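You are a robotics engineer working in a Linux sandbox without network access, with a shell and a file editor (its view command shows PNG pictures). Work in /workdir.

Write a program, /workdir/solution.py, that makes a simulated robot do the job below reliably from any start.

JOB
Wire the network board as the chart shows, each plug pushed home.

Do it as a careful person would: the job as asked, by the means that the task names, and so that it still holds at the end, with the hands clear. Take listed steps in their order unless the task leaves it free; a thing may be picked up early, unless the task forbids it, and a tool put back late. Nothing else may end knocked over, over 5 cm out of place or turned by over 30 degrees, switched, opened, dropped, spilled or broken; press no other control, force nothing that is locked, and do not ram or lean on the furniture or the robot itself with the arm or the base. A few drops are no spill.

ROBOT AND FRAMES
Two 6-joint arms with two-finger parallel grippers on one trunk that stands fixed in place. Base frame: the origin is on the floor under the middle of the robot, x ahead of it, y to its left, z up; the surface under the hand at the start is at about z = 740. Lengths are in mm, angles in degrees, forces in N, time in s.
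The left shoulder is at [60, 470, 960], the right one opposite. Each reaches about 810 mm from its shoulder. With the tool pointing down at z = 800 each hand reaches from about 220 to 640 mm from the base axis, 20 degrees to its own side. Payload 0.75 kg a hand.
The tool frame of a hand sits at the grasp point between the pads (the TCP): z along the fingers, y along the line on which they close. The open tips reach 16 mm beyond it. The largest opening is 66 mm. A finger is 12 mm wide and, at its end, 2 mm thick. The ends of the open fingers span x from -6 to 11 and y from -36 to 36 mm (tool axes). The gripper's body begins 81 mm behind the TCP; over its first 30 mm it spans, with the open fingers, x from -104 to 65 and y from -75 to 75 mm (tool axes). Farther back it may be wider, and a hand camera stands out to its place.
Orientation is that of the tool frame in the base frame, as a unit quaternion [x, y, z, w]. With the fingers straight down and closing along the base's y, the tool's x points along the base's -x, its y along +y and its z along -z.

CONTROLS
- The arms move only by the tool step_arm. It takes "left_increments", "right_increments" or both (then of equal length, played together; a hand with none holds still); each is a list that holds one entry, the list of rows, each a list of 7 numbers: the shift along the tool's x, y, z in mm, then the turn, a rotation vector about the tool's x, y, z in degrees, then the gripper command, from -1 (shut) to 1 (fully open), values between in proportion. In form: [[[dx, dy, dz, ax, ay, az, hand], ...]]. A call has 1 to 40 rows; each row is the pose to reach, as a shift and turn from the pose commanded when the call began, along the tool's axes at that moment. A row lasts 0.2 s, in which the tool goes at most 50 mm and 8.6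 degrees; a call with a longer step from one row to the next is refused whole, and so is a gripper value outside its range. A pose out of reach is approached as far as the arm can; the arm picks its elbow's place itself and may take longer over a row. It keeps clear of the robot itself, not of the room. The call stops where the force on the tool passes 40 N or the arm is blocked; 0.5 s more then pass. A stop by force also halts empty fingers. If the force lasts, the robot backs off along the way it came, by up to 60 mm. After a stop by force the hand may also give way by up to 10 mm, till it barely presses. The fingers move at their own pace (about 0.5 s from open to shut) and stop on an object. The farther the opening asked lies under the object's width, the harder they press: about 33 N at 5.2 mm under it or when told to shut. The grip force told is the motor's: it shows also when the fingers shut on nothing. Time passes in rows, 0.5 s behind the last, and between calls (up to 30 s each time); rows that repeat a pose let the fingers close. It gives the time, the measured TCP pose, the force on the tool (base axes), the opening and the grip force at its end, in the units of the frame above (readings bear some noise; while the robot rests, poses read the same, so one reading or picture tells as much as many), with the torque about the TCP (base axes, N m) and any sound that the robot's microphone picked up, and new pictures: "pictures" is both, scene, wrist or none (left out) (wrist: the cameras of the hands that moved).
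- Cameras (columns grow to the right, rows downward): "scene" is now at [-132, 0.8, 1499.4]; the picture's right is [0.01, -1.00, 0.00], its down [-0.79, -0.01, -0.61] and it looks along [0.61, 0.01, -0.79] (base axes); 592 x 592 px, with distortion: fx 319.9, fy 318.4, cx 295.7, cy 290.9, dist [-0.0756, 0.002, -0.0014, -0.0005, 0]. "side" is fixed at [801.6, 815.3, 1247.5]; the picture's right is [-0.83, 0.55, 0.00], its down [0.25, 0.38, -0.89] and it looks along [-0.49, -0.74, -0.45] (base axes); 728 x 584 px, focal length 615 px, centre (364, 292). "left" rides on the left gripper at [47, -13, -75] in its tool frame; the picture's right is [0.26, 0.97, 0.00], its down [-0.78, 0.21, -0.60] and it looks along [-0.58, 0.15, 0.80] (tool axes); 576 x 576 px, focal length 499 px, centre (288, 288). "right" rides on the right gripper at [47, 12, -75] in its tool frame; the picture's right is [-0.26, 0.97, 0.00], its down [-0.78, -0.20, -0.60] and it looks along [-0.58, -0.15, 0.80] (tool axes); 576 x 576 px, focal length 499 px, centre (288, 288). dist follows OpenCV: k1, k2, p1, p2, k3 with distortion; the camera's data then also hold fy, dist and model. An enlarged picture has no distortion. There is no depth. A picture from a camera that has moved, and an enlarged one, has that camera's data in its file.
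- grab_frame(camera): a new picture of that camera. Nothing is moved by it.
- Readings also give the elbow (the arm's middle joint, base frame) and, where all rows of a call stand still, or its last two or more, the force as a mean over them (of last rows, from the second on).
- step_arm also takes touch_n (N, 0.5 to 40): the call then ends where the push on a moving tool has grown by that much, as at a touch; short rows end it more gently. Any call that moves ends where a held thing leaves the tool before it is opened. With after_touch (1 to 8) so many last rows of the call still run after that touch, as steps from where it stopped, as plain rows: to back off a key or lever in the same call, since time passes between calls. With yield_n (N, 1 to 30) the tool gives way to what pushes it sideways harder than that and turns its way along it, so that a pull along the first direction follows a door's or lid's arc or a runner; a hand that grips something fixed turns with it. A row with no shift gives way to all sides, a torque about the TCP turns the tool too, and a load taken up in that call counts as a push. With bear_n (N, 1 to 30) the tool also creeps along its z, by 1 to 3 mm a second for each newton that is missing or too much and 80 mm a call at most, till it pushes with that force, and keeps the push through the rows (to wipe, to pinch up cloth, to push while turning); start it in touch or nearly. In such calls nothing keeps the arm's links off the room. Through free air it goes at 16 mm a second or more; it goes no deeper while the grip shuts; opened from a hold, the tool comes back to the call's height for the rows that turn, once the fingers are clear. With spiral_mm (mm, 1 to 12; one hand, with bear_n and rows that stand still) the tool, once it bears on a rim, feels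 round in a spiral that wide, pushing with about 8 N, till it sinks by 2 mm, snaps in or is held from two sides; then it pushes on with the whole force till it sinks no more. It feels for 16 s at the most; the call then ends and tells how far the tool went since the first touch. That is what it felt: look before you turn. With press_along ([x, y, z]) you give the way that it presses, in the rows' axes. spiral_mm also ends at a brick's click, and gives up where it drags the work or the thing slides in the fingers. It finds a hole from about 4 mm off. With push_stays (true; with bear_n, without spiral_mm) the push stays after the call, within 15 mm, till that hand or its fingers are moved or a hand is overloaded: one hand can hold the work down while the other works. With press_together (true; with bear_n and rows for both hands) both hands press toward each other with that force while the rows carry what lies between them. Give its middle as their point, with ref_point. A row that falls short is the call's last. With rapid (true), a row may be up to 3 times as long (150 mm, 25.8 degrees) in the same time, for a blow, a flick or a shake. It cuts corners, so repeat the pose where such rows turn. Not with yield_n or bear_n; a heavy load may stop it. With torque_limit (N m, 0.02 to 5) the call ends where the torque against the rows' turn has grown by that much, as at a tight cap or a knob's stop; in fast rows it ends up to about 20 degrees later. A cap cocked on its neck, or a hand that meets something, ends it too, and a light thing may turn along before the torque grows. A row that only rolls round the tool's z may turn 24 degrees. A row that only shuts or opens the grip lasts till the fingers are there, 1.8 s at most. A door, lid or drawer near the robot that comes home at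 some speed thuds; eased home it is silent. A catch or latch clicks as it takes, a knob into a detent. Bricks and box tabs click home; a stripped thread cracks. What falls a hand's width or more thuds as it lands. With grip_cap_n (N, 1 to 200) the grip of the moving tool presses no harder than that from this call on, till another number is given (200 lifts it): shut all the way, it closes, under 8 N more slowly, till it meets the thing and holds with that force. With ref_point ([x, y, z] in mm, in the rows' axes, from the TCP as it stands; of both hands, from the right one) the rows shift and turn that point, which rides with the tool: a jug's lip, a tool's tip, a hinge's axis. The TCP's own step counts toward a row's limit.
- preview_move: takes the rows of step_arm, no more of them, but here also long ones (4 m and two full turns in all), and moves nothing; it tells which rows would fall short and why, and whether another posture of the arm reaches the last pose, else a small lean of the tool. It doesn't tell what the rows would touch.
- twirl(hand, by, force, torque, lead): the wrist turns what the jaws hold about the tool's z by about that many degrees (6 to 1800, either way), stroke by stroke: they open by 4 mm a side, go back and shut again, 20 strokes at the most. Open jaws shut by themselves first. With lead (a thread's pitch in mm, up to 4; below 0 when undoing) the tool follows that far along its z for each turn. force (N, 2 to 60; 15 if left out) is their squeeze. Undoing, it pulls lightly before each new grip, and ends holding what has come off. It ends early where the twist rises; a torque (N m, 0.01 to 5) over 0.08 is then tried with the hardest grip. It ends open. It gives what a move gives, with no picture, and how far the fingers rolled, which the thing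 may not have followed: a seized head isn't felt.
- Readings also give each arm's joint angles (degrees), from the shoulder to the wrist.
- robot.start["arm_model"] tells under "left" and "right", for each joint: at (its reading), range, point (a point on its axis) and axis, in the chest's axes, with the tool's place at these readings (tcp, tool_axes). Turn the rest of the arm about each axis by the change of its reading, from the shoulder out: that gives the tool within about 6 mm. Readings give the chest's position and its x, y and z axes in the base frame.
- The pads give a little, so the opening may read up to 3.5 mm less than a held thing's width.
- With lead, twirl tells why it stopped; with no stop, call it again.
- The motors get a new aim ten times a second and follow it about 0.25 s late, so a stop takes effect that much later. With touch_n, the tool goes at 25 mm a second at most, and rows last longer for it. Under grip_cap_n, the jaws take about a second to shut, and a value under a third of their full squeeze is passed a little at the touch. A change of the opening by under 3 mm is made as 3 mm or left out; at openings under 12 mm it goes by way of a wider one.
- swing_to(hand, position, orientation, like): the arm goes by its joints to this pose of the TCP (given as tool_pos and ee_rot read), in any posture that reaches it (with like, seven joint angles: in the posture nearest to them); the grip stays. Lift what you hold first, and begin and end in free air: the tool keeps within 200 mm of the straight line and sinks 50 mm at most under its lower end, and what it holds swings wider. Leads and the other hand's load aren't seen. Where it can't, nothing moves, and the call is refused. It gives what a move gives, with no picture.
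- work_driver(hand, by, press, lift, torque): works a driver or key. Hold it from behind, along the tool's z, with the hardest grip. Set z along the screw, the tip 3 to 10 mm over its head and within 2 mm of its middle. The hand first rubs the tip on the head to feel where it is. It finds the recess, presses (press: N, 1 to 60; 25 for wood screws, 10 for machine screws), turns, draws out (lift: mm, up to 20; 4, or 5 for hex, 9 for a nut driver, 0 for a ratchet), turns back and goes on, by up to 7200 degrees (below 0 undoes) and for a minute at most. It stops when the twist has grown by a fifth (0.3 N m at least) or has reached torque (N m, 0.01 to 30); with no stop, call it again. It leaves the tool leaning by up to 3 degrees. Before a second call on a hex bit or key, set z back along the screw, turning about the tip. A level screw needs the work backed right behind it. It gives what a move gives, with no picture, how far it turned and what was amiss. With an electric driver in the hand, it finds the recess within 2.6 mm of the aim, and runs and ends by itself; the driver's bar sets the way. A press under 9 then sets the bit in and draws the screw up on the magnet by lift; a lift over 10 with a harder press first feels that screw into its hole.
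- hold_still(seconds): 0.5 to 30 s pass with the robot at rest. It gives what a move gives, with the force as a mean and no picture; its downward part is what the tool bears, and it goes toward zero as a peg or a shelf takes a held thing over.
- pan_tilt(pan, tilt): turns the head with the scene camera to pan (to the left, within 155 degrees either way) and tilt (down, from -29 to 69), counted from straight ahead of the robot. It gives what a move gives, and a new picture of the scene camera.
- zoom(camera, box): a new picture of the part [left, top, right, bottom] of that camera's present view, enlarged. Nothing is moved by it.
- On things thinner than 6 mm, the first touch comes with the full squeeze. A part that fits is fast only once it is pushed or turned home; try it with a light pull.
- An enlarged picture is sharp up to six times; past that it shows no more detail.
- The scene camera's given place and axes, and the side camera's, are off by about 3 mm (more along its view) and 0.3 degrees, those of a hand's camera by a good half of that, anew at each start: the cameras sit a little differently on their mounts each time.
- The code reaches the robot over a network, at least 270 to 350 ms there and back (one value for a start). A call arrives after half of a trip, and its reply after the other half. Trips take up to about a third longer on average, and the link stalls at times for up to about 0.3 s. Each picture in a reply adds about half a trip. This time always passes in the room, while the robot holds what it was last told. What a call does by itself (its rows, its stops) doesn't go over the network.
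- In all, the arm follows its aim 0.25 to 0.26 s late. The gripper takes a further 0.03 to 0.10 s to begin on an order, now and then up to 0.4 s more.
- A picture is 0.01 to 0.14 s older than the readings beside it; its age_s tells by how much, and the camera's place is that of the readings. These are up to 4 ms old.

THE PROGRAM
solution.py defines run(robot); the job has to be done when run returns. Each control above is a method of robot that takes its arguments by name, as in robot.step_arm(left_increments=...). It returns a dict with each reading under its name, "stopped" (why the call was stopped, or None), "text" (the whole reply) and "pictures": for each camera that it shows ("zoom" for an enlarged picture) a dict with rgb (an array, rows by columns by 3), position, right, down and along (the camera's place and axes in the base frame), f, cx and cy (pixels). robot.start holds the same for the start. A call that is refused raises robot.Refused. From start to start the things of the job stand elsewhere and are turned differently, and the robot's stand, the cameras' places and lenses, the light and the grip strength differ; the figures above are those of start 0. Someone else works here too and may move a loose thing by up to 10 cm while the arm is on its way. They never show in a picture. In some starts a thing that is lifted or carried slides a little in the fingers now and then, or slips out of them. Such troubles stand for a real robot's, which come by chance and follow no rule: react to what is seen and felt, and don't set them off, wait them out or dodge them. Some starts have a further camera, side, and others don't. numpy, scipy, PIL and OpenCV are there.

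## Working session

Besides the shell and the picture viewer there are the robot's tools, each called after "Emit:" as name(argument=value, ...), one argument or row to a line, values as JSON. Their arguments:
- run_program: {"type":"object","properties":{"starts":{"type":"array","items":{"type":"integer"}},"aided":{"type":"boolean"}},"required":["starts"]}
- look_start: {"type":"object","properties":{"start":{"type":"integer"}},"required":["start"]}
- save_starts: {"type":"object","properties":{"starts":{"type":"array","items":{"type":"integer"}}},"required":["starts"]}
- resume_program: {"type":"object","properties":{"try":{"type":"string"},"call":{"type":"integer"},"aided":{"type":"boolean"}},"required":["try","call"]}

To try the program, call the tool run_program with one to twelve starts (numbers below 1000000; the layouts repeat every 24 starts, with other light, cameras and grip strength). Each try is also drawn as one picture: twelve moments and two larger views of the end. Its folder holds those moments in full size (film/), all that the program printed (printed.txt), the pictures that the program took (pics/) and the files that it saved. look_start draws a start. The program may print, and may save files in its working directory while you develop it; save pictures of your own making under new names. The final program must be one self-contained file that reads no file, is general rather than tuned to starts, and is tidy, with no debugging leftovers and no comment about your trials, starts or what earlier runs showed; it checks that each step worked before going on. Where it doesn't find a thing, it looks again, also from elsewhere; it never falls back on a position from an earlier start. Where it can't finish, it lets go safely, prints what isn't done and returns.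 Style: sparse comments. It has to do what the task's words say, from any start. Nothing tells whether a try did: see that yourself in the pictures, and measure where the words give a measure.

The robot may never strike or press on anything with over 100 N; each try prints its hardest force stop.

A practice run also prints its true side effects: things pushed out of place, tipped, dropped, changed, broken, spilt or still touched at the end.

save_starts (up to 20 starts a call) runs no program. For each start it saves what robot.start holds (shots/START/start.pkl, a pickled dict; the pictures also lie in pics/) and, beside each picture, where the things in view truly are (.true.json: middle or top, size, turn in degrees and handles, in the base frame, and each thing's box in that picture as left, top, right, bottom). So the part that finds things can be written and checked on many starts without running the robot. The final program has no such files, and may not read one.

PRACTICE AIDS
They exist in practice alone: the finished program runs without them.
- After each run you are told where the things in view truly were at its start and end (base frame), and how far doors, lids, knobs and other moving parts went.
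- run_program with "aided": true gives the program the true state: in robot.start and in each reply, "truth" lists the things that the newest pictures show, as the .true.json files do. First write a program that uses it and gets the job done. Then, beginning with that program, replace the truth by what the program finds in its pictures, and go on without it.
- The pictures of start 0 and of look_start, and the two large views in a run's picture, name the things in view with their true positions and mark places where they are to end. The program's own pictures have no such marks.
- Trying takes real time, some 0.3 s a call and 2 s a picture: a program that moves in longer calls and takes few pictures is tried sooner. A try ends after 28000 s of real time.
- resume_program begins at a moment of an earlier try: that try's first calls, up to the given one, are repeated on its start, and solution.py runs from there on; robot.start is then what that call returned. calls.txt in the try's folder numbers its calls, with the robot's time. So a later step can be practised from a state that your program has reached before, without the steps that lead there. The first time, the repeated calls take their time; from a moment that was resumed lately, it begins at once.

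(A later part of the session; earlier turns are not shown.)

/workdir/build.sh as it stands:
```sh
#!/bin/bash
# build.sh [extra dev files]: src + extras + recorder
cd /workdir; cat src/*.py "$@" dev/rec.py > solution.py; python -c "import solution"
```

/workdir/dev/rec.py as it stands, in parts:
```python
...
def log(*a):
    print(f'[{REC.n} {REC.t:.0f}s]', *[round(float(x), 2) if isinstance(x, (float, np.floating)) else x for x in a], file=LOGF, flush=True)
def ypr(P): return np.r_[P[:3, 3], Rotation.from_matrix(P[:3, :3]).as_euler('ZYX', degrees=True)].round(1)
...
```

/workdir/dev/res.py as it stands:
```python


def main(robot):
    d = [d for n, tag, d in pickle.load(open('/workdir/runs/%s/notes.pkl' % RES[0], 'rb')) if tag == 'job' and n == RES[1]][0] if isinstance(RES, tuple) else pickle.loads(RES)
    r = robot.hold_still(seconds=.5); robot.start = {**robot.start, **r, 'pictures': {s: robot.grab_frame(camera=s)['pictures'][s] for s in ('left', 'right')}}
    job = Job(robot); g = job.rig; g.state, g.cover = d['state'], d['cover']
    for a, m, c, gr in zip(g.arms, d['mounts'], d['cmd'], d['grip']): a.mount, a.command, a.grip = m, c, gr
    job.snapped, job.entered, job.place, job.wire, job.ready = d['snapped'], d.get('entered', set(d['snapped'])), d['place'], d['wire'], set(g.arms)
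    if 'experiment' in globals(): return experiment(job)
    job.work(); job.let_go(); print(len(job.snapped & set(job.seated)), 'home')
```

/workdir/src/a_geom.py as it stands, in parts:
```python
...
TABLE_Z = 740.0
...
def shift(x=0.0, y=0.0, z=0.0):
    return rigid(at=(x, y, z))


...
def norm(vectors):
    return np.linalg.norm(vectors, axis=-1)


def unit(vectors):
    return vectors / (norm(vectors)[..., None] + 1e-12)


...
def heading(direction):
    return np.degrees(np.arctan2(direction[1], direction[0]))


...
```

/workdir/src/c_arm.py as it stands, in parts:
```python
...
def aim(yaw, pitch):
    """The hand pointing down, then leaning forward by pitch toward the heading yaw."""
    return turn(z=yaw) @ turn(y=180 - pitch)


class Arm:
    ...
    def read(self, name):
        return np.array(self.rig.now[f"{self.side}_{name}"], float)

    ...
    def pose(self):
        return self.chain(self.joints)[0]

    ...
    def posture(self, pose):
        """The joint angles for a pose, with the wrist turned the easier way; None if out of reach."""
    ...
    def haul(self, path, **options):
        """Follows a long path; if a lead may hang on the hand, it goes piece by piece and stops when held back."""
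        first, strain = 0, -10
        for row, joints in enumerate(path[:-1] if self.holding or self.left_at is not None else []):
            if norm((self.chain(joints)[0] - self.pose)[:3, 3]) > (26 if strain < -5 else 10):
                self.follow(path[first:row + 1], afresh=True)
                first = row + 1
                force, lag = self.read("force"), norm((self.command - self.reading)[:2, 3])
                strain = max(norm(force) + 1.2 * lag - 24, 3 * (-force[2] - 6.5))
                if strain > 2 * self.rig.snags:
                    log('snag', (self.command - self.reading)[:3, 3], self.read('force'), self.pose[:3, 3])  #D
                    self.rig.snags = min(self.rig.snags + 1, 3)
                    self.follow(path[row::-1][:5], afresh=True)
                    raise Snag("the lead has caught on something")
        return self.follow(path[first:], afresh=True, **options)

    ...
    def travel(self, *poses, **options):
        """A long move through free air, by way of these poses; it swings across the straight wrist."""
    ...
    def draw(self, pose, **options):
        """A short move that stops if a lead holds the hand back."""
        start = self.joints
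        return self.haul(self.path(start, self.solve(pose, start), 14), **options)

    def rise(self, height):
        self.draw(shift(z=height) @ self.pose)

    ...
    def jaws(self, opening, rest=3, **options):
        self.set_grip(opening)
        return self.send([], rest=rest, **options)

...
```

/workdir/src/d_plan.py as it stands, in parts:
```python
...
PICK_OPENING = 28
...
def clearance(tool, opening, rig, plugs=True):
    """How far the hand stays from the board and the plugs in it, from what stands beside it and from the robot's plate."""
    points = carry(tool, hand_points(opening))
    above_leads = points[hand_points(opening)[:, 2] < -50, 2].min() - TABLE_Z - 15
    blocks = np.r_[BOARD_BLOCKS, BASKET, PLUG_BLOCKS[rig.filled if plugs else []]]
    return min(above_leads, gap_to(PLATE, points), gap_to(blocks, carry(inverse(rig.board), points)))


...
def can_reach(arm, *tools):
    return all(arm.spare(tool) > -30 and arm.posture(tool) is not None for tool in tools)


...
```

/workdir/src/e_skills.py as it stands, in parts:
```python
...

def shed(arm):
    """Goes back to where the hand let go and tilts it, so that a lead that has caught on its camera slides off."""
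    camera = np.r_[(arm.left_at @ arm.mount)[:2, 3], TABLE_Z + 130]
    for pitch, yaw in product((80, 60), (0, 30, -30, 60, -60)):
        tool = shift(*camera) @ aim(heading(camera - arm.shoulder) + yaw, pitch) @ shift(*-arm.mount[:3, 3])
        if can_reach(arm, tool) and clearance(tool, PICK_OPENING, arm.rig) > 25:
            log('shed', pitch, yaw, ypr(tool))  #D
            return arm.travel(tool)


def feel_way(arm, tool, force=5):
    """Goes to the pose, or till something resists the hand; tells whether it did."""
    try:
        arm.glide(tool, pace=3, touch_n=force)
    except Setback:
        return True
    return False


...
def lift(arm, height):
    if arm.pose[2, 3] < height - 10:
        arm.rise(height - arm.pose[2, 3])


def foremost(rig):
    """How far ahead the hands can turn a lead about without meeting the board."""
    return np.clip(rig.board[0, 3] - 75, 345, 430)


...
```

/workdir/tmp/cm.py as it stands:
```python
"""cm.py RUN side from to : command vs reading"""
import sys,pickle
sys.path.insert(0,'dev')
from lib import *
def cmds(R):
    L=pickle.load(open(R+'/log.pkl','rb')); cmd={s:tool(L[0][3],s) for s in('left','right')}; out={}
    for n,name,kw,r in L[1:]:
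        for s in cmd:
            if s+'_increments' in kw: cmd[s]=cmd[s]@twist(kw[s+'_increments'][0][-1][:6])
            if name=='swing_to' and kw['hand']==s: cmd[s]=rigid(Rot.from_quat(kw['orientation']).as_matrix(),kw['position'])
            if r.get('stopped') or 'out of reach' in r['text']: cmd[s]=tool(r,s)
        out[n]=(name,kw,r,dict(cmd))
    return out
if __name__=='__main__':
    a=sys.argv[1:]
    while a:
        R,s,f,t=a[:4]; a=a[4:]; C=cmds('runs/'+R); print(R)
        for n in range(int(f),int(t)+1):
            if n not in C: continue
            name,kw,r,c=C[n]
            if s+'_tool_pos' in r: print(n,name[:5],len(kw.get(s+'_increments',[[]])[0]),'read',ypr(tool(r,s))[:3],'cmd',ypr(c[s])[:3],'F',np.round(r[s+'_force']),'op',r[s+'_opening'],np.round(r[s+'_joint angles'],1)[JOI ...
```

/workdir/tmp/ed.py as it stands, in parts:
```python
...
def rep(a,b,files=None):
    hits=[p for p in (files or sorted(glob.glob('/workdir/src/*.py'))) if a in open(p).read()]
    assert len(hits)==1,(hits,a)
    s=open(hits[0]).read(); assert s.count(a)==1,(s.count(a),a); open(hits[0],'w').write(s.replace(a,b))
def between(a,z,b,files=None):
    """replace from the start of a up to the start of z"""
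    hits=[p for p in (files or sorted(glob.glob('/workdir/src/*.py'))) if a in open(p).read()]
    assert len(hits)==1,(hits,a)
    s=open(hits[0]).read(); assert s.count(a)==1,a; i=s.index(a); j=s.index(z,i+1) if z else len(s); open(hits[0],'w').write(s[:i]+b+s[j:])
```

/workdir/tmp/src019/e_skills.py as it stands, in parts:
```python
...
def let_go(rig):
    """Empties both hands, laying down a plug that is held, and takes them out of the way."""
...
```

```bash
cd /workdir; cat src/d_plan.py; cat dev/x3.py; cat dev/rec.py; cat mkat.sh
```

```text
# ---------------------------------------------------------------- choosing grips

PICK_OPENING = 28
PAD_GIVE = 1.25  # the opening reads this much less than the width of what is held
PUSH_PITCHES = (30, 35, 40, 45, 25)
REGRIP_PITCHES = (30, 20, 10, 40)
TOW_PITCHES = (30, 40, 20, 10, 0, -15, -30)
FINGERTIP = shift(8, 0, 16)
PLATE = np.array([[(-500, -900, 790), (180, 900, 829)]])
BASKET = np.array([[(5, 350, -50), (300, 700, 80)]])
BOARD_BLOCKS = np.array([[(-1, -335, -50), (139, 335, 14)], [(105, 24, -50), (139, 204, 150)]]
                        + [[(0, right, -50), (depth, left, height)] for left, right, height, depth, *_ in BOXES])
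PLUG_BLOCKS = np.array([[(-48, y - 9, -50), (0, y + 9, 41)] for y in SOCKET_Y])


def hand_points(opening):
    fingers = [(x, side * (opening / 2 + thick), z) for side in (1, -1) for z, thick, span in (
        (16, 2, (-2, 9)), (2, 8, (-7, 12)), (-12, 15, (-13, 15)), (-28, 22, (-21, 20)),
        (-45, 29, (-31, 0, 31)), (-60, 29, (-31, 0, 31))) for x in span]
    rail = [(x, y, z) for x in (-25, 28) for y in np.linspace(-76, 76, 9) for z in (-74, -100)]
    cameras = [(x, y, z) for y in (-25, 0, 25)
               for x, z in ((61, -78), (50, -72), (-118, -115), (-108, -96), (-75, -110), (-75, -140))]
    wrist = [(x, y, z) for x in (-30, 25) for y in (-30, 30) for z in (-130, -165, -200, -235)]
    return np.array(fingers + rail + cameras + wrist)


def gap_to(blocks, points):
    outside = np.maximum(blocks[:, 0] - points[:, None], points[:, None] - blocks[:, 1])
    return (norm(np.maximum(outside, 0)) + np.minimum(outside.max(-1), 0)).min()


def clearance(tool, opening, rig, plugs=True):
    """How far the hand stays from the board and the plugs in it, from what stands beside it and from the robot's plate."""
    points = carry(tool, hand_points(opening))
    above_leads = points[hand_points(opening)[:, 2] < -50, 2].min() - TABLE_Z - 15
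    blocks = np.r_[BOARD_BLOCKS, BASKET, PLUG_BLOCKS[rig.filled if plugs else []]]
    return min(above_leads, gap_to(PLATE, points), gap_to(blocks, carry(inverse(rig.board), points)))


def hands_apart(tool, other):
    return cKDTree(carry(tool, hand_points(15))).query(carry(other, hand_points(15)))[0].min()


def level(pose, shape):
    """A plug's pose without its tilt and roll, the middle of its body kept in place."""
    return shift(*carry(pose, (-shape.body / 2, 0, 0))) @ turn(z=heading(pose[:3, 0])) @ shift(shape.body / 2)


def hold(shape, pitch, lean=0, depth=None):
    """The tool in the plug's frame; with no depth given, the fingertips go as deep as the table lets them."""
    if depth is None:
        tilt = np.radians(pitch)
        depth = (5.4 - abs(lean) / 10 - 5.3 * abs(np.sin(tilt))) / np.cos(tilt)
    return shift(-shape.body / 2 - 1) @ turn(x=lean) @ aim(0, pitch) @ shift(-3, 0, depth - 16)


def can_reach(arm, *tools):
    return all(arm.spare(tool) > -30 and arm.posture(tool) is not None for tool in tools)


def push_pose(arm, board, socket):
    """The plug's pose in the socket; a round one goes in rolled toward the shoulder if the arm is short of reach."""
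    pose = socket_pose(board, socket)
    short = 25 - arm.spare(pose @ shift(30) @ hold(POWER, 30))
    return pose if socket in NETWORK_SOCKETS else pose @ turn(x=-arm.outward * np.clip(short / 2.2, 0, 26))


def push_pitches(arm, shape, socket):
    """The pitches of the hand with which this arm can push a plug into the socket."""
    tools = {pitch: socket @ shift(30) @ hold(shape, pitch) for pitch in PUSH_PITCHES}
    return [pitch for pitch, tool in tools.items() if can_reach(arm, tool) and arm.posture(tool)[2] > 32]


def grips(arm, shape, pose, pitches):
    """The ways (cost, pitch, lean) in which this arm can take a plug off the table, best first."""
    found, pose = [], level(pose, shape)
    for rank, pitch in enumerate(pitches):
        for lean in (0, 8, -8, 16, -16, 24, -24):
            tool = pose @ hold(shape, pitch, lean)
            gap = clearance(tool, PICK_OPENING, arm.rig)
            if gap > 2 and can_reach(arm, tool, pose @ turn(x=lean) @ shift(-20, 0, 40) @ hold(shape, pitch)):
                _, _, elbow, _, wrist, _ = arm.posture(tool)
                cost = rank + abs(lean) / 4 + max(0, 10 - gap) + max(0, 15 - abs(wrist)) / 2 + max(0, 45 - elbow) / 2
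                found.append((cost, pitch, lean))
                if gap > 10:
                    break
    return sorted(found)


def brace_pose(arm, socket, pusher):
    """Where this arm's fingertips press on a box, as near to the socket as the pushing hand allows."""
    spots = [(45, y, height) for left, right, height, *_ in BOXES for y in np.arange(right + 22, left - 21, 10)]
    for spot in sorted(spots, key=lambda spot: abs(spot[1] - SOCKET_Y[socket])):
        point = carry(arm.rig.board, spot)
        yaw = heading(point - arm.shoulder)
        for pitch in (20, 30, 40):
            tool = shift(*point) @ aim(yaw, pitch) @ inverse(FINGERTIP)
            if ((spot[1] - SOCKET_Y[socket]) * arm.outward > 100 and can_reach(arm, tool)
                    and (arm.posture(tool)[[2, 4]] > (40, 15)).all() and hands_apart(tool, pusher) > 45
                    and clearance(shift(z=20) @ tool, 0, arm.rig) > 15):
                return tool
    return None


def find_pushers(rig, socket):
    """The arms that can push a plug into this socket while the other holds the board, with their pitches."""
    shape, pushers = NETWORK if socket in NETWORK_SOCKETS else POWER, {}
    for arm in sorted(rig.arms, key=lambda arm: norm(socket_pose(rig.board, socket)[:3, 3] - arm.shoulder)):
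        target = push_pose(arm, rig.board, socket)
        pitches = push_pitches(arm, shape, target)
        if pitches and brace_pose(arm.other, socket, target @ hold(shape, pitches[0])) is not None:
            pushers[arm] = pitches
    return pushers


def experiment(job):
    arm = job.rig.left; R = job.rig.robot
    def shot():
        R.zoom(camera='scene', box=[60, 170, 360, 470]); log(arm.pose[:3, 3], arm.read('force'))
    arm.jaws(PICK_OPENING)
    arm.rise(60)
    for _ in range(3):
        try:
            job.let_go(); break
        except Setback as s:
            log('SETBACK', s); shot()
    shot()


import pickle, time, traceback
np.set_printoptions(suppress=True, linewidth=200, precision=2, legacy='1.25')
class Rec:
    def __init__(s, robot):
        s.r = robot; s.log = []; s.start = robot.start; s.Refused = robot.Refused; s.n = 0; s.truth = robot.start.get('truth'); s.notes = []
        s.keep('start', {}, robot.start)
    def keep(s, name, kw, r):
        d = {k: v for k, v in r.items() if k != 'pictures'}
        d['pictures'] = {c: {k: v for k, v in p.items() if k != 'rgb'} for c, p in (r.get('pictures') or {}).items()}
        s.log.append((s.n, name, kw, d))
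        if r.get('truth'): s.truth = r['truth']
        if 'time_s' in r: s.t = r['time_s']
    def __getattr__(s, name):
        f = getattr(s.r, name)
        def g(**kw):
            s.n += 1
            r = f(**kw)
            s.keep(name, kw, r)
            for l in r['text'].split('\n'):
                if 'time_s' in r and not l.startswith(('time_s', 'left_', 'right_', 'chest', 'head pan', 'left joints allow', 'right joints allow', 'stops so far')): log('  >>', l)
            return r
        return g
def log(*a):
    print(f'[{REC.n} {REC.t:.0f}s]', *[round(float(x), 2) if isinstance(x, (float, np.floating)) else x for x in a], file=LOGF, flush=True)
def ypr(P): return np.r_[P[:3, 3], Rotation.from_matrix(P[:3, :3]).as_euler('ZYX', degrees=True)].round(1)
def note(tag, **kw):
    REC.notes.append((REC.n, tag, kw))
_main = globals().get('main') or run
def run(robot):
    global REC, LOGF
    REC = Rec(robot); LOGF = open('log.txt', 'w'); t = time.time()
    try: _main(REC)
    except Exception: log(traceback.format_exc()); print(traceback.format_exc()[-600:])
    finally:
        pickle.dump(REC.log, open('log.pkl', 'wb')); pickle.dump(REC.notes, open('notes.pkl', 'wb')); log('real', time.time() - t, 'cpu', time.process_time())
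def paint(C, leads, k=.6):
    im = np.ascontiguousarray((C.colours[:, :, ::-1] * 190 * (.6 + .4 * C.seen[..., None])).clip(0, 255).astype(np.uint8)); px = lambda p: np.int32(np.rint((np.asarray(p)[..., :2] - MAP_CORNER)[..., ::-1]))
    for l, c in zip(leads[::-1], [(0, 0, 255), (255, 255, 0), (255, 0, 255)] * 2):
        for q in px(l[0].cable)[::2]: cv2.circle(im, q.tolist(), 2, c, -1)
        for p in l: cv2.arrowedLine(im, px(carry(p.pose, (10, 0, 0))).tolist(), px(carry(p.pose, (35, 0, 0))).tolist(), c, 2, tipLength=.4)
    return cv2.resize(im[50:500, 110:1150][::-1, ::-1], None, fx=k, fy=k, interpolation=cv2.INTER_AREA)
def debug_survey(job):
    cv2.imwrite('sv%04d.jpg' % REC.n, paint(job.chart, job.leads, 1))
    log('survey', sorted(job.seated), sorted(job.snapped ^ set(job.seated)), ' | '.join('%s c%.0f ' % (l[0].colour[:3], l[0].cost) + ' '.join('%d,%d,%d' % (*p.middle[:2], p.yaw) if p.socket is None else '#%d' % p.socket for p in l) for l in job.leads))
    r = job.rig; note('job', state=r.state.copy(), cover=r.cover.copy(), mounts=[a.mount for a in r.arms], cmd=[a.command for a in r.arms], grip=[a.grip for a in r.arms], snapped=set(job.snapped), entered=set(job.entered), place=job.place, wire=job.wire)
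#!/bin/bash
# mkat.sh RUN CALL extra.py : solution.py whose job stands at that call (state of the last survey, commands of that call)
cd /workdir; PYTHONPATH=$PYTHONPATH:tmp python - "$@" <<'P'
import sys,pickle
from cm import *
R,n='runs/'+sys.argv[1],int(sys.argv[2])
d=[d for k,t,d in pickle.load(open(R+'/notes.pkl','rb')) if t=='job' and k<=n][-1]
C=cmds(R); d['cmd']=[C[n][3][s] for s in('left','right')]
d['grip']=[[C[k][1][s+'_increments'][0][-1][6] for k in sorted(C) if k<=n and s+'_increments' in C[k][1]][-1] for s in('left','right')]
open('tmp/resdata.py','w').write('\nRES = %r\n'%pickle.dumps(d))
P
./build.sh tmp/resdata.py dev/res.py "${@:3}"
```

```bash
cd /workdir; ls runs | tail -16; ls runs/031*/pics | head -30; cat runs/031*/log.txt | cut -c1-200
```

```text
028_start186
028_start188
029_start192
029_start193
029_start195
029_start196
029_start199
029_start202
029_start203
029_start204
029_start207
029_start209
029_start210
029_start214
030_start207
031_start207
344_left.json
344_left.png
345_right.json
345_right.png
379_zoom.json
379_zoom.png
395_zoom.json
395_zoom.png
[21 873s] snag [0.78 8.56 7.81] [ 9.4 -9.7 -7.5] [318.19 416.13 985.72]
[22 875s] shed 80 0 [ 320.8  -55.   903.   115.2   80.  -180. ]
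[35 891s] SETBACK the lead has caught on something
[36 891s] [318.92 -50.94 891.17] [-0.5  3.2  0.4]
[52 910s] [317.46 449.81 995.9 ] [ 0.2  0.2 -1.6]
[52 910s] real 177.45 cpu 0.89
```

```bash
cd /workdir; ls runs/030*/pics; python tmp/mp.py 0.9 2 runs/031*/pics/379_zoom.png runs/031*/pics/395_zoom.png; cat tmp/mp.py
```

```text
343_left.json
343_left.png
344_right.json
344_right.png
345_zoom.json
345_zoom.png
347_left.json
347_left.png
348_zoom.json
348_zoom.png
350_left.json
350_left.png
351_zoom.json
351_zoom.png
353_left.json
353_left.png
354_zoom.json
354_zoom.png
356_left.json
356_left.png
357_zoom.json
357_zoom.png
360_left.json
360_left.png
361_zoom.json
361_zoom.png
"""mp.py scale cols files... -> tmp/m.png"""
import sys,cv2,numpy as np
k=float(sys.argv[1]); n=int(sys.argv[2]); ims=[]
for f in sys.argv[3:]:
    im=cv2.imread(f); im=cv2.resize(im,None,fx=k,fy=k,interpolation=cv2.INTER_AREA) if not ims else cv2.resize(im,ims[0].shape[1::-1],interpolation=cv2.INTER_AREA)
    cv2.putText(im,f.split('/')[-1][:-4],(4,16),0,.5,(0,0,255),2); ims.append(im)
ims+=[ims[0]*0]*(-len(ims)%n); cv2.imwrite('tmp/m.png',np.vstack([np.hstack(ims[i:i+n]) for i in range(0,len(ims),n)]))
```

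View /workdir/tmp/m.png

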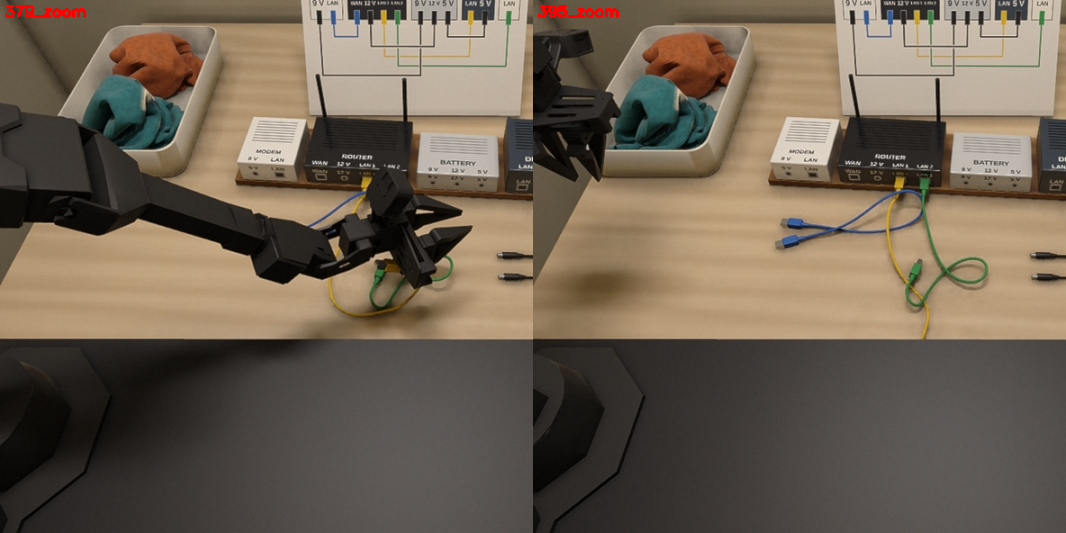

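```bash
cd /workdir; python tmp/mp.py 0.8 3 runs/030*/pics/*_zoom.png; cat runs/030*/log.txt | cut -c1-200
```

```text
[7 850s] [290.91  88.33 762.44] [-3.5  7.   2.5]
[10 854s] [290.92  90.1  817.92] [ 0.4  0.4 -3.2]
[13 857s] [290.21  91.48 862.33] [-1.2  1.7 -3.5]
[16 859s] [290.71  90.4  862.98] [ 1.5 -3.8 -3.1]
[19 868s] [319.18 441.66 993.03] [ 11.6 -11.   -8.6]
[19 868s] real 74.86 cpu 1.2
```

View /workdir/tmp/m.png

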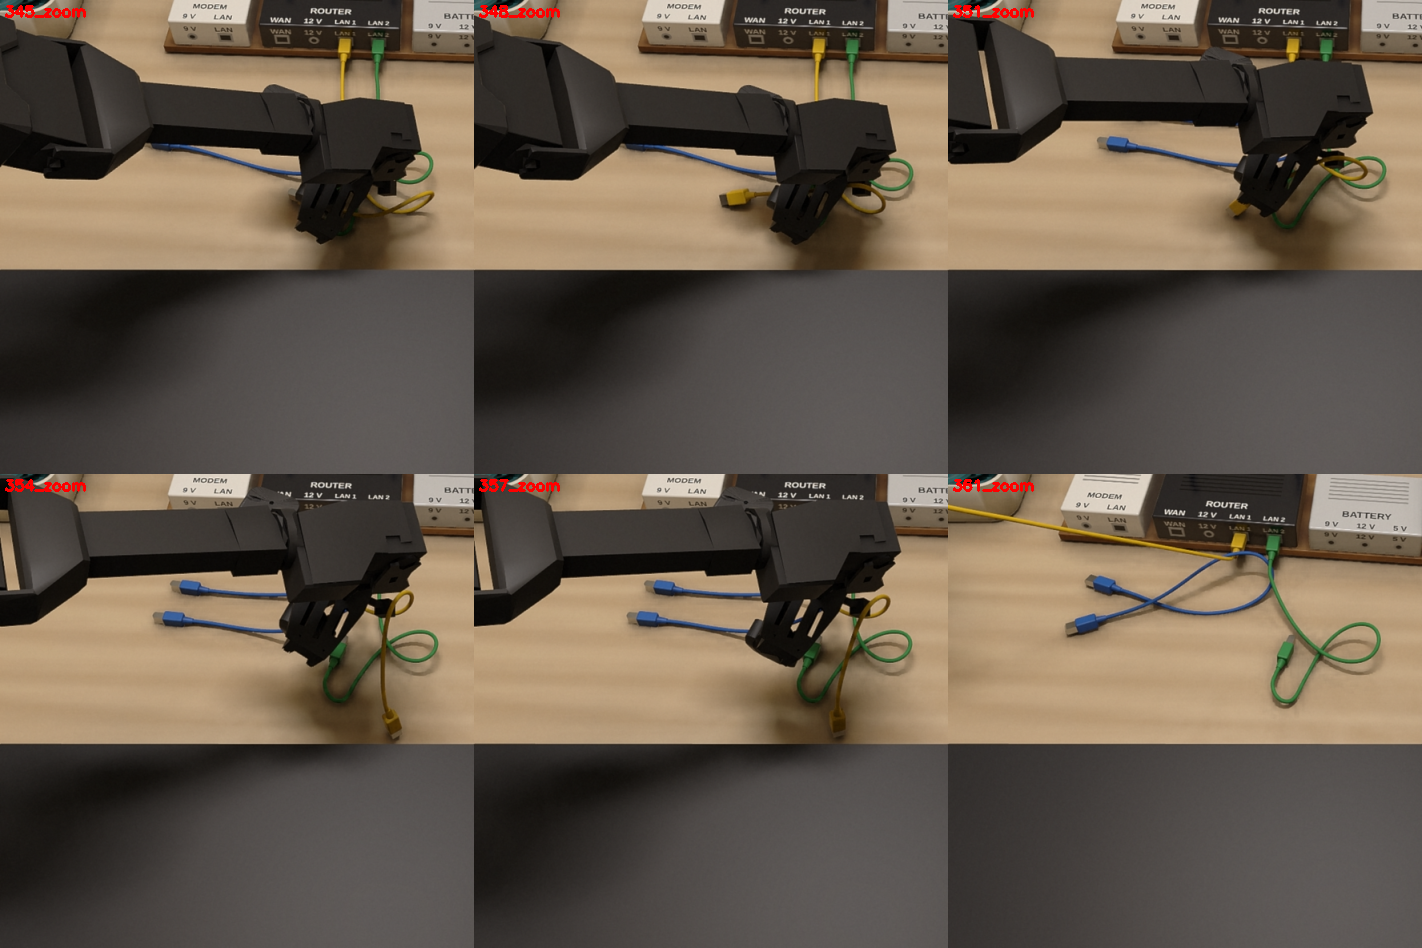

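```bash
cd /workdir
cat > dev/x3.py <<'E'


def experiment(job):
    arm = job.rig.left; R = job.rig.robot
    def shot():
        R.zoom(camera='scene', box=[160, 170, 400, 410]); log(arm.pose[:3, 3], arm.read('force'))
    arm.jaws(PICK_OPENING)
    tool = arm.pose
    ahead = unit(-tool[:3, 0] * (1, 1, 0))
    arm.draw(shift(z=25) @ tool); shot()
    arm.draw(shift(*70 * ahead) @ shift(z=30) @ tool); shot()
    arm.draw(shift(*70 * ahead) @ shift(z=70) @ tool); shot()
    lift(arm, TABLE_Z + 125); shot()
E
./mkat.sh 029_start207 302 dev/x3.py
```

```text
(no output)
```

Emit:
resume_program(
  try="029_start207",
  call=302,
)

```text
start 207: the program ran to its end; ended at 863 s after 16 calls; force stops 0; side effects: nb yellow lead is still touched; picture: runs/032_start207/film.png
truly, at the start (base frame, mm): network board middle [584.0, -40.0, 815.0], turned -92.0 degrees; blue network lead middle [388.0, 254.0, 745.0]; network plug middle [412.0, 384.0, 747.0], turned -44.0 degrees; network plug middle [450.0, 372.0, 747.0], turned 2.0 degrees; yellow network lead middle [342.0, 271.0, 746.0]; network plug middle [327.0, 403.0, 747.0], turned -25.0 degrees; network plug middle [367.0, 402.0, 747.0], turned 4.0 degrees; green network lead middle [297.0, 246.0, 750.0]; network plug middle [245.0, 368.0, 747.0], turned 44.0 degrees; network plug middle [283.0, 379.0, 747.0], turned 36.0 degrees; black power lead middle [335.0, -276.0, 743.0]; power plug middle [324.0, -146.0, 745.0], turned -2.0 degrees; power plug middle [364.0, -147.0, 745.0], turned -1.0 degrees; black power lead middle [243.0, -360.0, 743.0]; power plug middle [264.0, -231.0, 745.0], turned -15.0 degrees; power plug middle [302.0, -242.0, 745.0], turned -15.0 degrees
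truly, at the end (base frame, mm): network board middle [584.0, -40.0, 815.0], turned -92.0 degrees; blue network lead middle [373.0, 137.0, 752.0]; network plug middle [379.0, 269.0, 747.0], turned 100.0 degrees; network plug middle [425.0, 260.0, 747.0], turned 112.0 degrees; yellow network lead middle [341.0, 70.0, 825.0]; network plug middle [305.0, 132.0, 785.0], turned -136.0 degrees; network plug middle [508.0, 58.0, 774.0], turned 87.0 degrees; green network lead middle [346.0, 12.0, 759.0]; network plug middle [507.0, 16.0, 774.0], turned -92.0 degrees; network plug middle [329.0, 61.0, 749.0], turned 161.0 degrees; black power lead middle [335.0, -276.0, 743.0]; power plug middle [324.0, -146.0, 745.0], turned -2.0 degrees; power plug middle [365.0, -147.0, 746.0], turned -1.0 degrees; black power lead middle [243.0, -360.0, 743.0]; power plug middle [264.0, -231.0, 745.0], turned -15.0 degrees; power plug middle [302.0, -242.0, 745.0], turned -15.0 degrees
```

```bash
cd /workdir; python tmp/mp.py 0.8 2 runs/032*/pics/*_zoom.png; cat runs/032*/log.txt | cut -c1-200
```

```text
[6 852s] [291.01  89.08 782.5 ] [ 3.1 -7.  -2.9]
[10 856s] [315.14 153.6  790.84] [ 2.4 -5.6 -3.4]
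[13 859s] [314.98 155.19 830.08] [-0.1 -0.6 -2.9]
[16 862s] [314.37 157.18 861.76] [ 0.1  0.2 -4.5]
[16 862s] real 51.37 cpu 0.49
```

View /workdir/tmp/m.png

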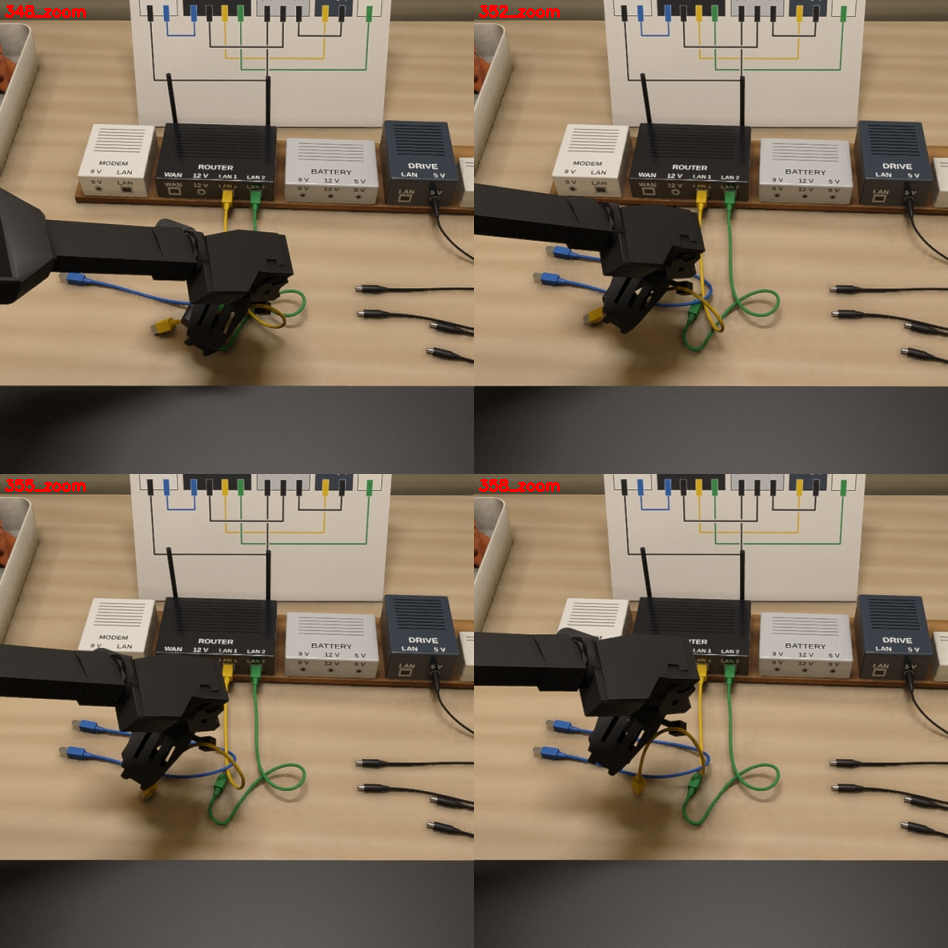

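```bash
cd /workdir
cat > tmp/p23.py <<'E'
from ed import *
rep('''                strain = max(norm(force) + 1.2 * lag - 24, 3 * (-force[2] - 6.5))
''','''                strain = max(norm(force) + 1.2 * lag - (24 if self.holding else 21), 3 * (-force[2] - 6.5))
                if strain > -3 and not self.holding: log('strain', strain, force, lag)  #D
''')
between('def shed(arm):','def feel_way(','''def shed(arm):
    """Goes back to where the hand let go and tips it up, so that a lead that has caught on its camera slides off."""
    ahead, (x, y, _) = foremost(arm.rig) - 30, (arm.left_at @ arm.mount)[:3, 3]
    camera = np.array([max(x, ahead), y, TABLE_Z + 130])
    for pitch, yaw in product((110, 95, 80, 60), (0, 20, -20, 40, -40)):
        tool = shift(*camera) @ aim(heading(camera - arm.shoulder) + yaw, pitch) @ shift(*-arm.mount[:3, 3])
        if can_reach(arm, tool, shift(z=80) @ tool) and clearance(tool, PICK_OPENING, arm.rig) > 25:
            log('shed', pitch, yaw, ypr(tool), arm.posture(tool))  #D
            arm.travel(tool)
            return arm.rise(80)


''')
E
cat tmp/ed.py; PYTHONPATH=tmp python tmp/p23.py; grep -n "def shed" -A14 src/e_skills.py
cat > dev/x3.py <<'E'


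def experiment(job):
    arm = job.rig.left; R = job.rig.robot
    def shot():
        R.zoom(camera='scene', box=[120, 150, 420, 450]); log(arm.pose[:3, 3], arm.read('force'))
    arm.jaws(PICK_OPENING)
    arm.rise(60)
    for _ in range(3):
        try:
            job.let_go(); break
        except Setback as s:
            log('SETBACK', s); shot()
    shot()
E
./mkat.sh 029_start207 302 dev/x3.py
```

```text
import glob
def rep(a,b,files=None):
    hits=[p for p in (files or sorted(glob.glob('/workdir/src/*.py'))) if a in open(p).read()]
    assert len(hits)==1,(hits,a)
    s=open(hits[0]).read(); assert s.count(a)==1,(s.count(a),a); open(hits[0],'w').write(s.replace(a,b))
def between(a,z,b,files=None):
    """replace from the start of a up to the start of z"""
    hits=[p for p in (files or sorted(glob.glob('/workdir/src/*.py'))) if a in open(p).read()]
    assert len(hits)==1,(hits,a)
    s=open(hits[0]).read(); assert s.count(a)==1,a; i=s.index(a); j=s.index(z,i+1) if z else len(s); open(hits[0],'w').write(s[:i]+b+s[j:])
20:def shed(arm):
21-    """Goes back to where the hand let go and tips it up, so that a lead that has caught on its camera slides off."""
22-    ahead, (x, y, _) = foremost(arm.rig) - 30, (arm.left_at @ arm.mount)[:3, 3]
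23-    camera = np.array([max(x, ahead), y, TABLE_Z + 130])
24-    for pitch, yaw in product((110, 95, 80, 60), (0, 20, -20, 40, -40)):
25-        tool = shift(*camera) @ aim(heading(camera - arm.shoulder) + yaw, pitch) @ shift(*-arm.mount[:3, 3])
26-        if can_reach(arm, tool, shift(z=80) @ tool) and clearance(tool, PICK_OPENING, arm.rig) > 25:
27-            log('shed', pitch, yaw, ypr(tool), arm.posture(tool))  #D
28-            arm.travel(tool)
29-            return arm.rise(80)
30-
31-
32-def feel_way(arm, tool, force=5):
33-    """Goes to the pose, or till something resists the hand; tells whether it did."""
34-    try:
```

Emit:
resume_program(
  try="029_start207",
  call=302,
)

```text
start 207: the program ran to its end; ended at 918 s after 56 calls; force stops 0; side effects: none; picture: runs/033_start207/film.png
truly, at the start (base frame, mm): network board middle [584.0, -40.0, 815.0], turned -92.0 degrees; blue network lead middle [388.0, 254.0, 745.0]; network plug middle [412.0, 384.0, 747.0], turned -44.0 degrees; network plug middle [450.0, 372.0, 747.0], turned 2.0 degrees; yellow network lead middle [342.0, 271.0, 746.0]; network plug middle [327.0, 403.0, 747.0], turned -25.0 degrees; network plug middle [367.0, 402.0, 747.0], turned 4.0 degrees; green network lead middle [297.0, 246.0, 750.0]; network plug middle [245.0, 368.0, 747.0], turned 44.0 degrees; network plug middle [283.0, 379.0, 747.0], turned 36.0 degrees; black power lead middle [335.0, -276.0, 743.0]; power plug middle [324.0, -146.0, 745.0], turned -2.0 degrees; power plug middle [364.0, -147.0, 745.0], turned -1.0 degrees; black power lead middle [243.0, -360.0, 743.0]; power plug middle [264.0, -231.0, 745.0], turned -15.0 degrees; power plug middle [302.0, -242.0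, 745.0], turned -15.0 degrees
truly, at the end (base frame, mm): network board middle [579.0, -33.0, 815.0], turned -93.0 degrees; blue network lead middle [446.0, 124.0, 757.0]; network plug middle [410.0, 248.0, 746.0], turned -157.0 degrees; network plug middle [430.0, 253.0, 746.0], turned -176.0 degrees; yellow network lead middle [358.0, 120.0, 774.0]; network plug middle [401.0, 209.0, 750.0], turned 158.0 degrees; network plug middle [504.0, 66.0, 774.0], turned 85.0 degrees; green network lead middle [344.0, 13.0, 759.0]; network plug middle [502.0, 24.0, 774.0], turned -92.0 degrees; network plug middle [330.0, 61.0, 750.0], turned 138.0 degrees; black power lead middle [335.0, -276.0, 743.0]; power plug middle [324.0, -146.0, 745.0], turned -2.0 degrees; power plug middle [365.0, -147.0, 746.0], turned -1.0 degrees; black power lead middle [243.0, -360.0, 743.0]; power plug middle [264.0, -231.0, 745.0], turned -15.0 degrees; power plug middle [302.0, -242.0, 745.0], turned -15.0 degrees
```

```bash
cd /workdir; python tmp/mp.py 0.9 2 runs/033*/pics/*_zoom.png; cat runs/033*/log.txt | cut -c1-200
```

```text
[18 870s] strain -0.92 [ 8.4 -9.1 -4.7] 5.7
[19 871s] strain 9.07 [ 11.1 -11.9  -8. ] 9.95
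[19 871s] snag [-0.27  9.94  7.62] [ 11.1 -11.9  -8. ] [315.   395.51 975.21]
[20 872s] shed 110 0 [441.3 -22.8 938.7 -53.4  70.   -0. ] [ 51.79  48.13  96.8   -1.56 -74.91   0.91]
[30 886s]   >> heard: thud
[40 898s] SETBACK the lead has caught on something
[41 898s] [439.3  -21.17 987.08] [ 1.9 -3.5 -2.9]
[56 917s] [318.86 450.21 996.86] [ 2.  -1.  -1.2]
[56 917s] real 147.59 cpu 0.9
```

View /workdir/tmp/m.png

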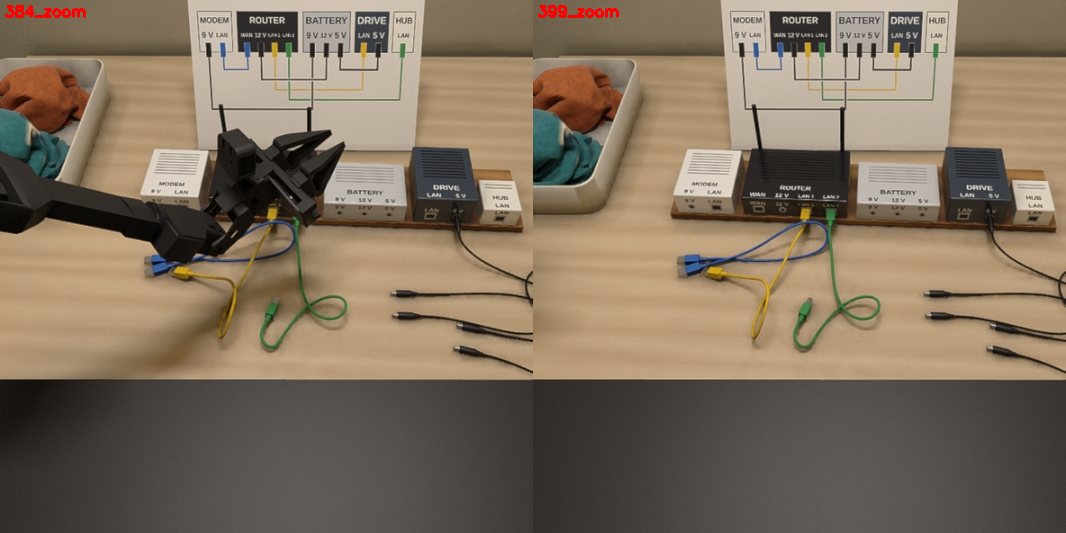

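```bash
cd /workdir; ./build.sh; rm -rf tmp/src034; cp -r src tmp/src034; tail -5 solution.py | cut -c1-100
```

```text
    return cv2.resize(im[50:500, 110:1150][::-1, ::-1], None, fx=k, fy=k, interpolation=cv2.INTER_AR
def debug_survey(job):
    cv2.imwrite('sv%04d.jpg' % REC.n, paint(job.chart, job.leads, 1))
    log('survey', sorted(job.seated), sorted(job.snapped ^ set(job.seated)), ' | '.join('%s c%.0f ' 
    r = job.rig; note('job', state=r.state.copy(), cover=r.cover.copy(), mounts=[a.mount for a in r.
```

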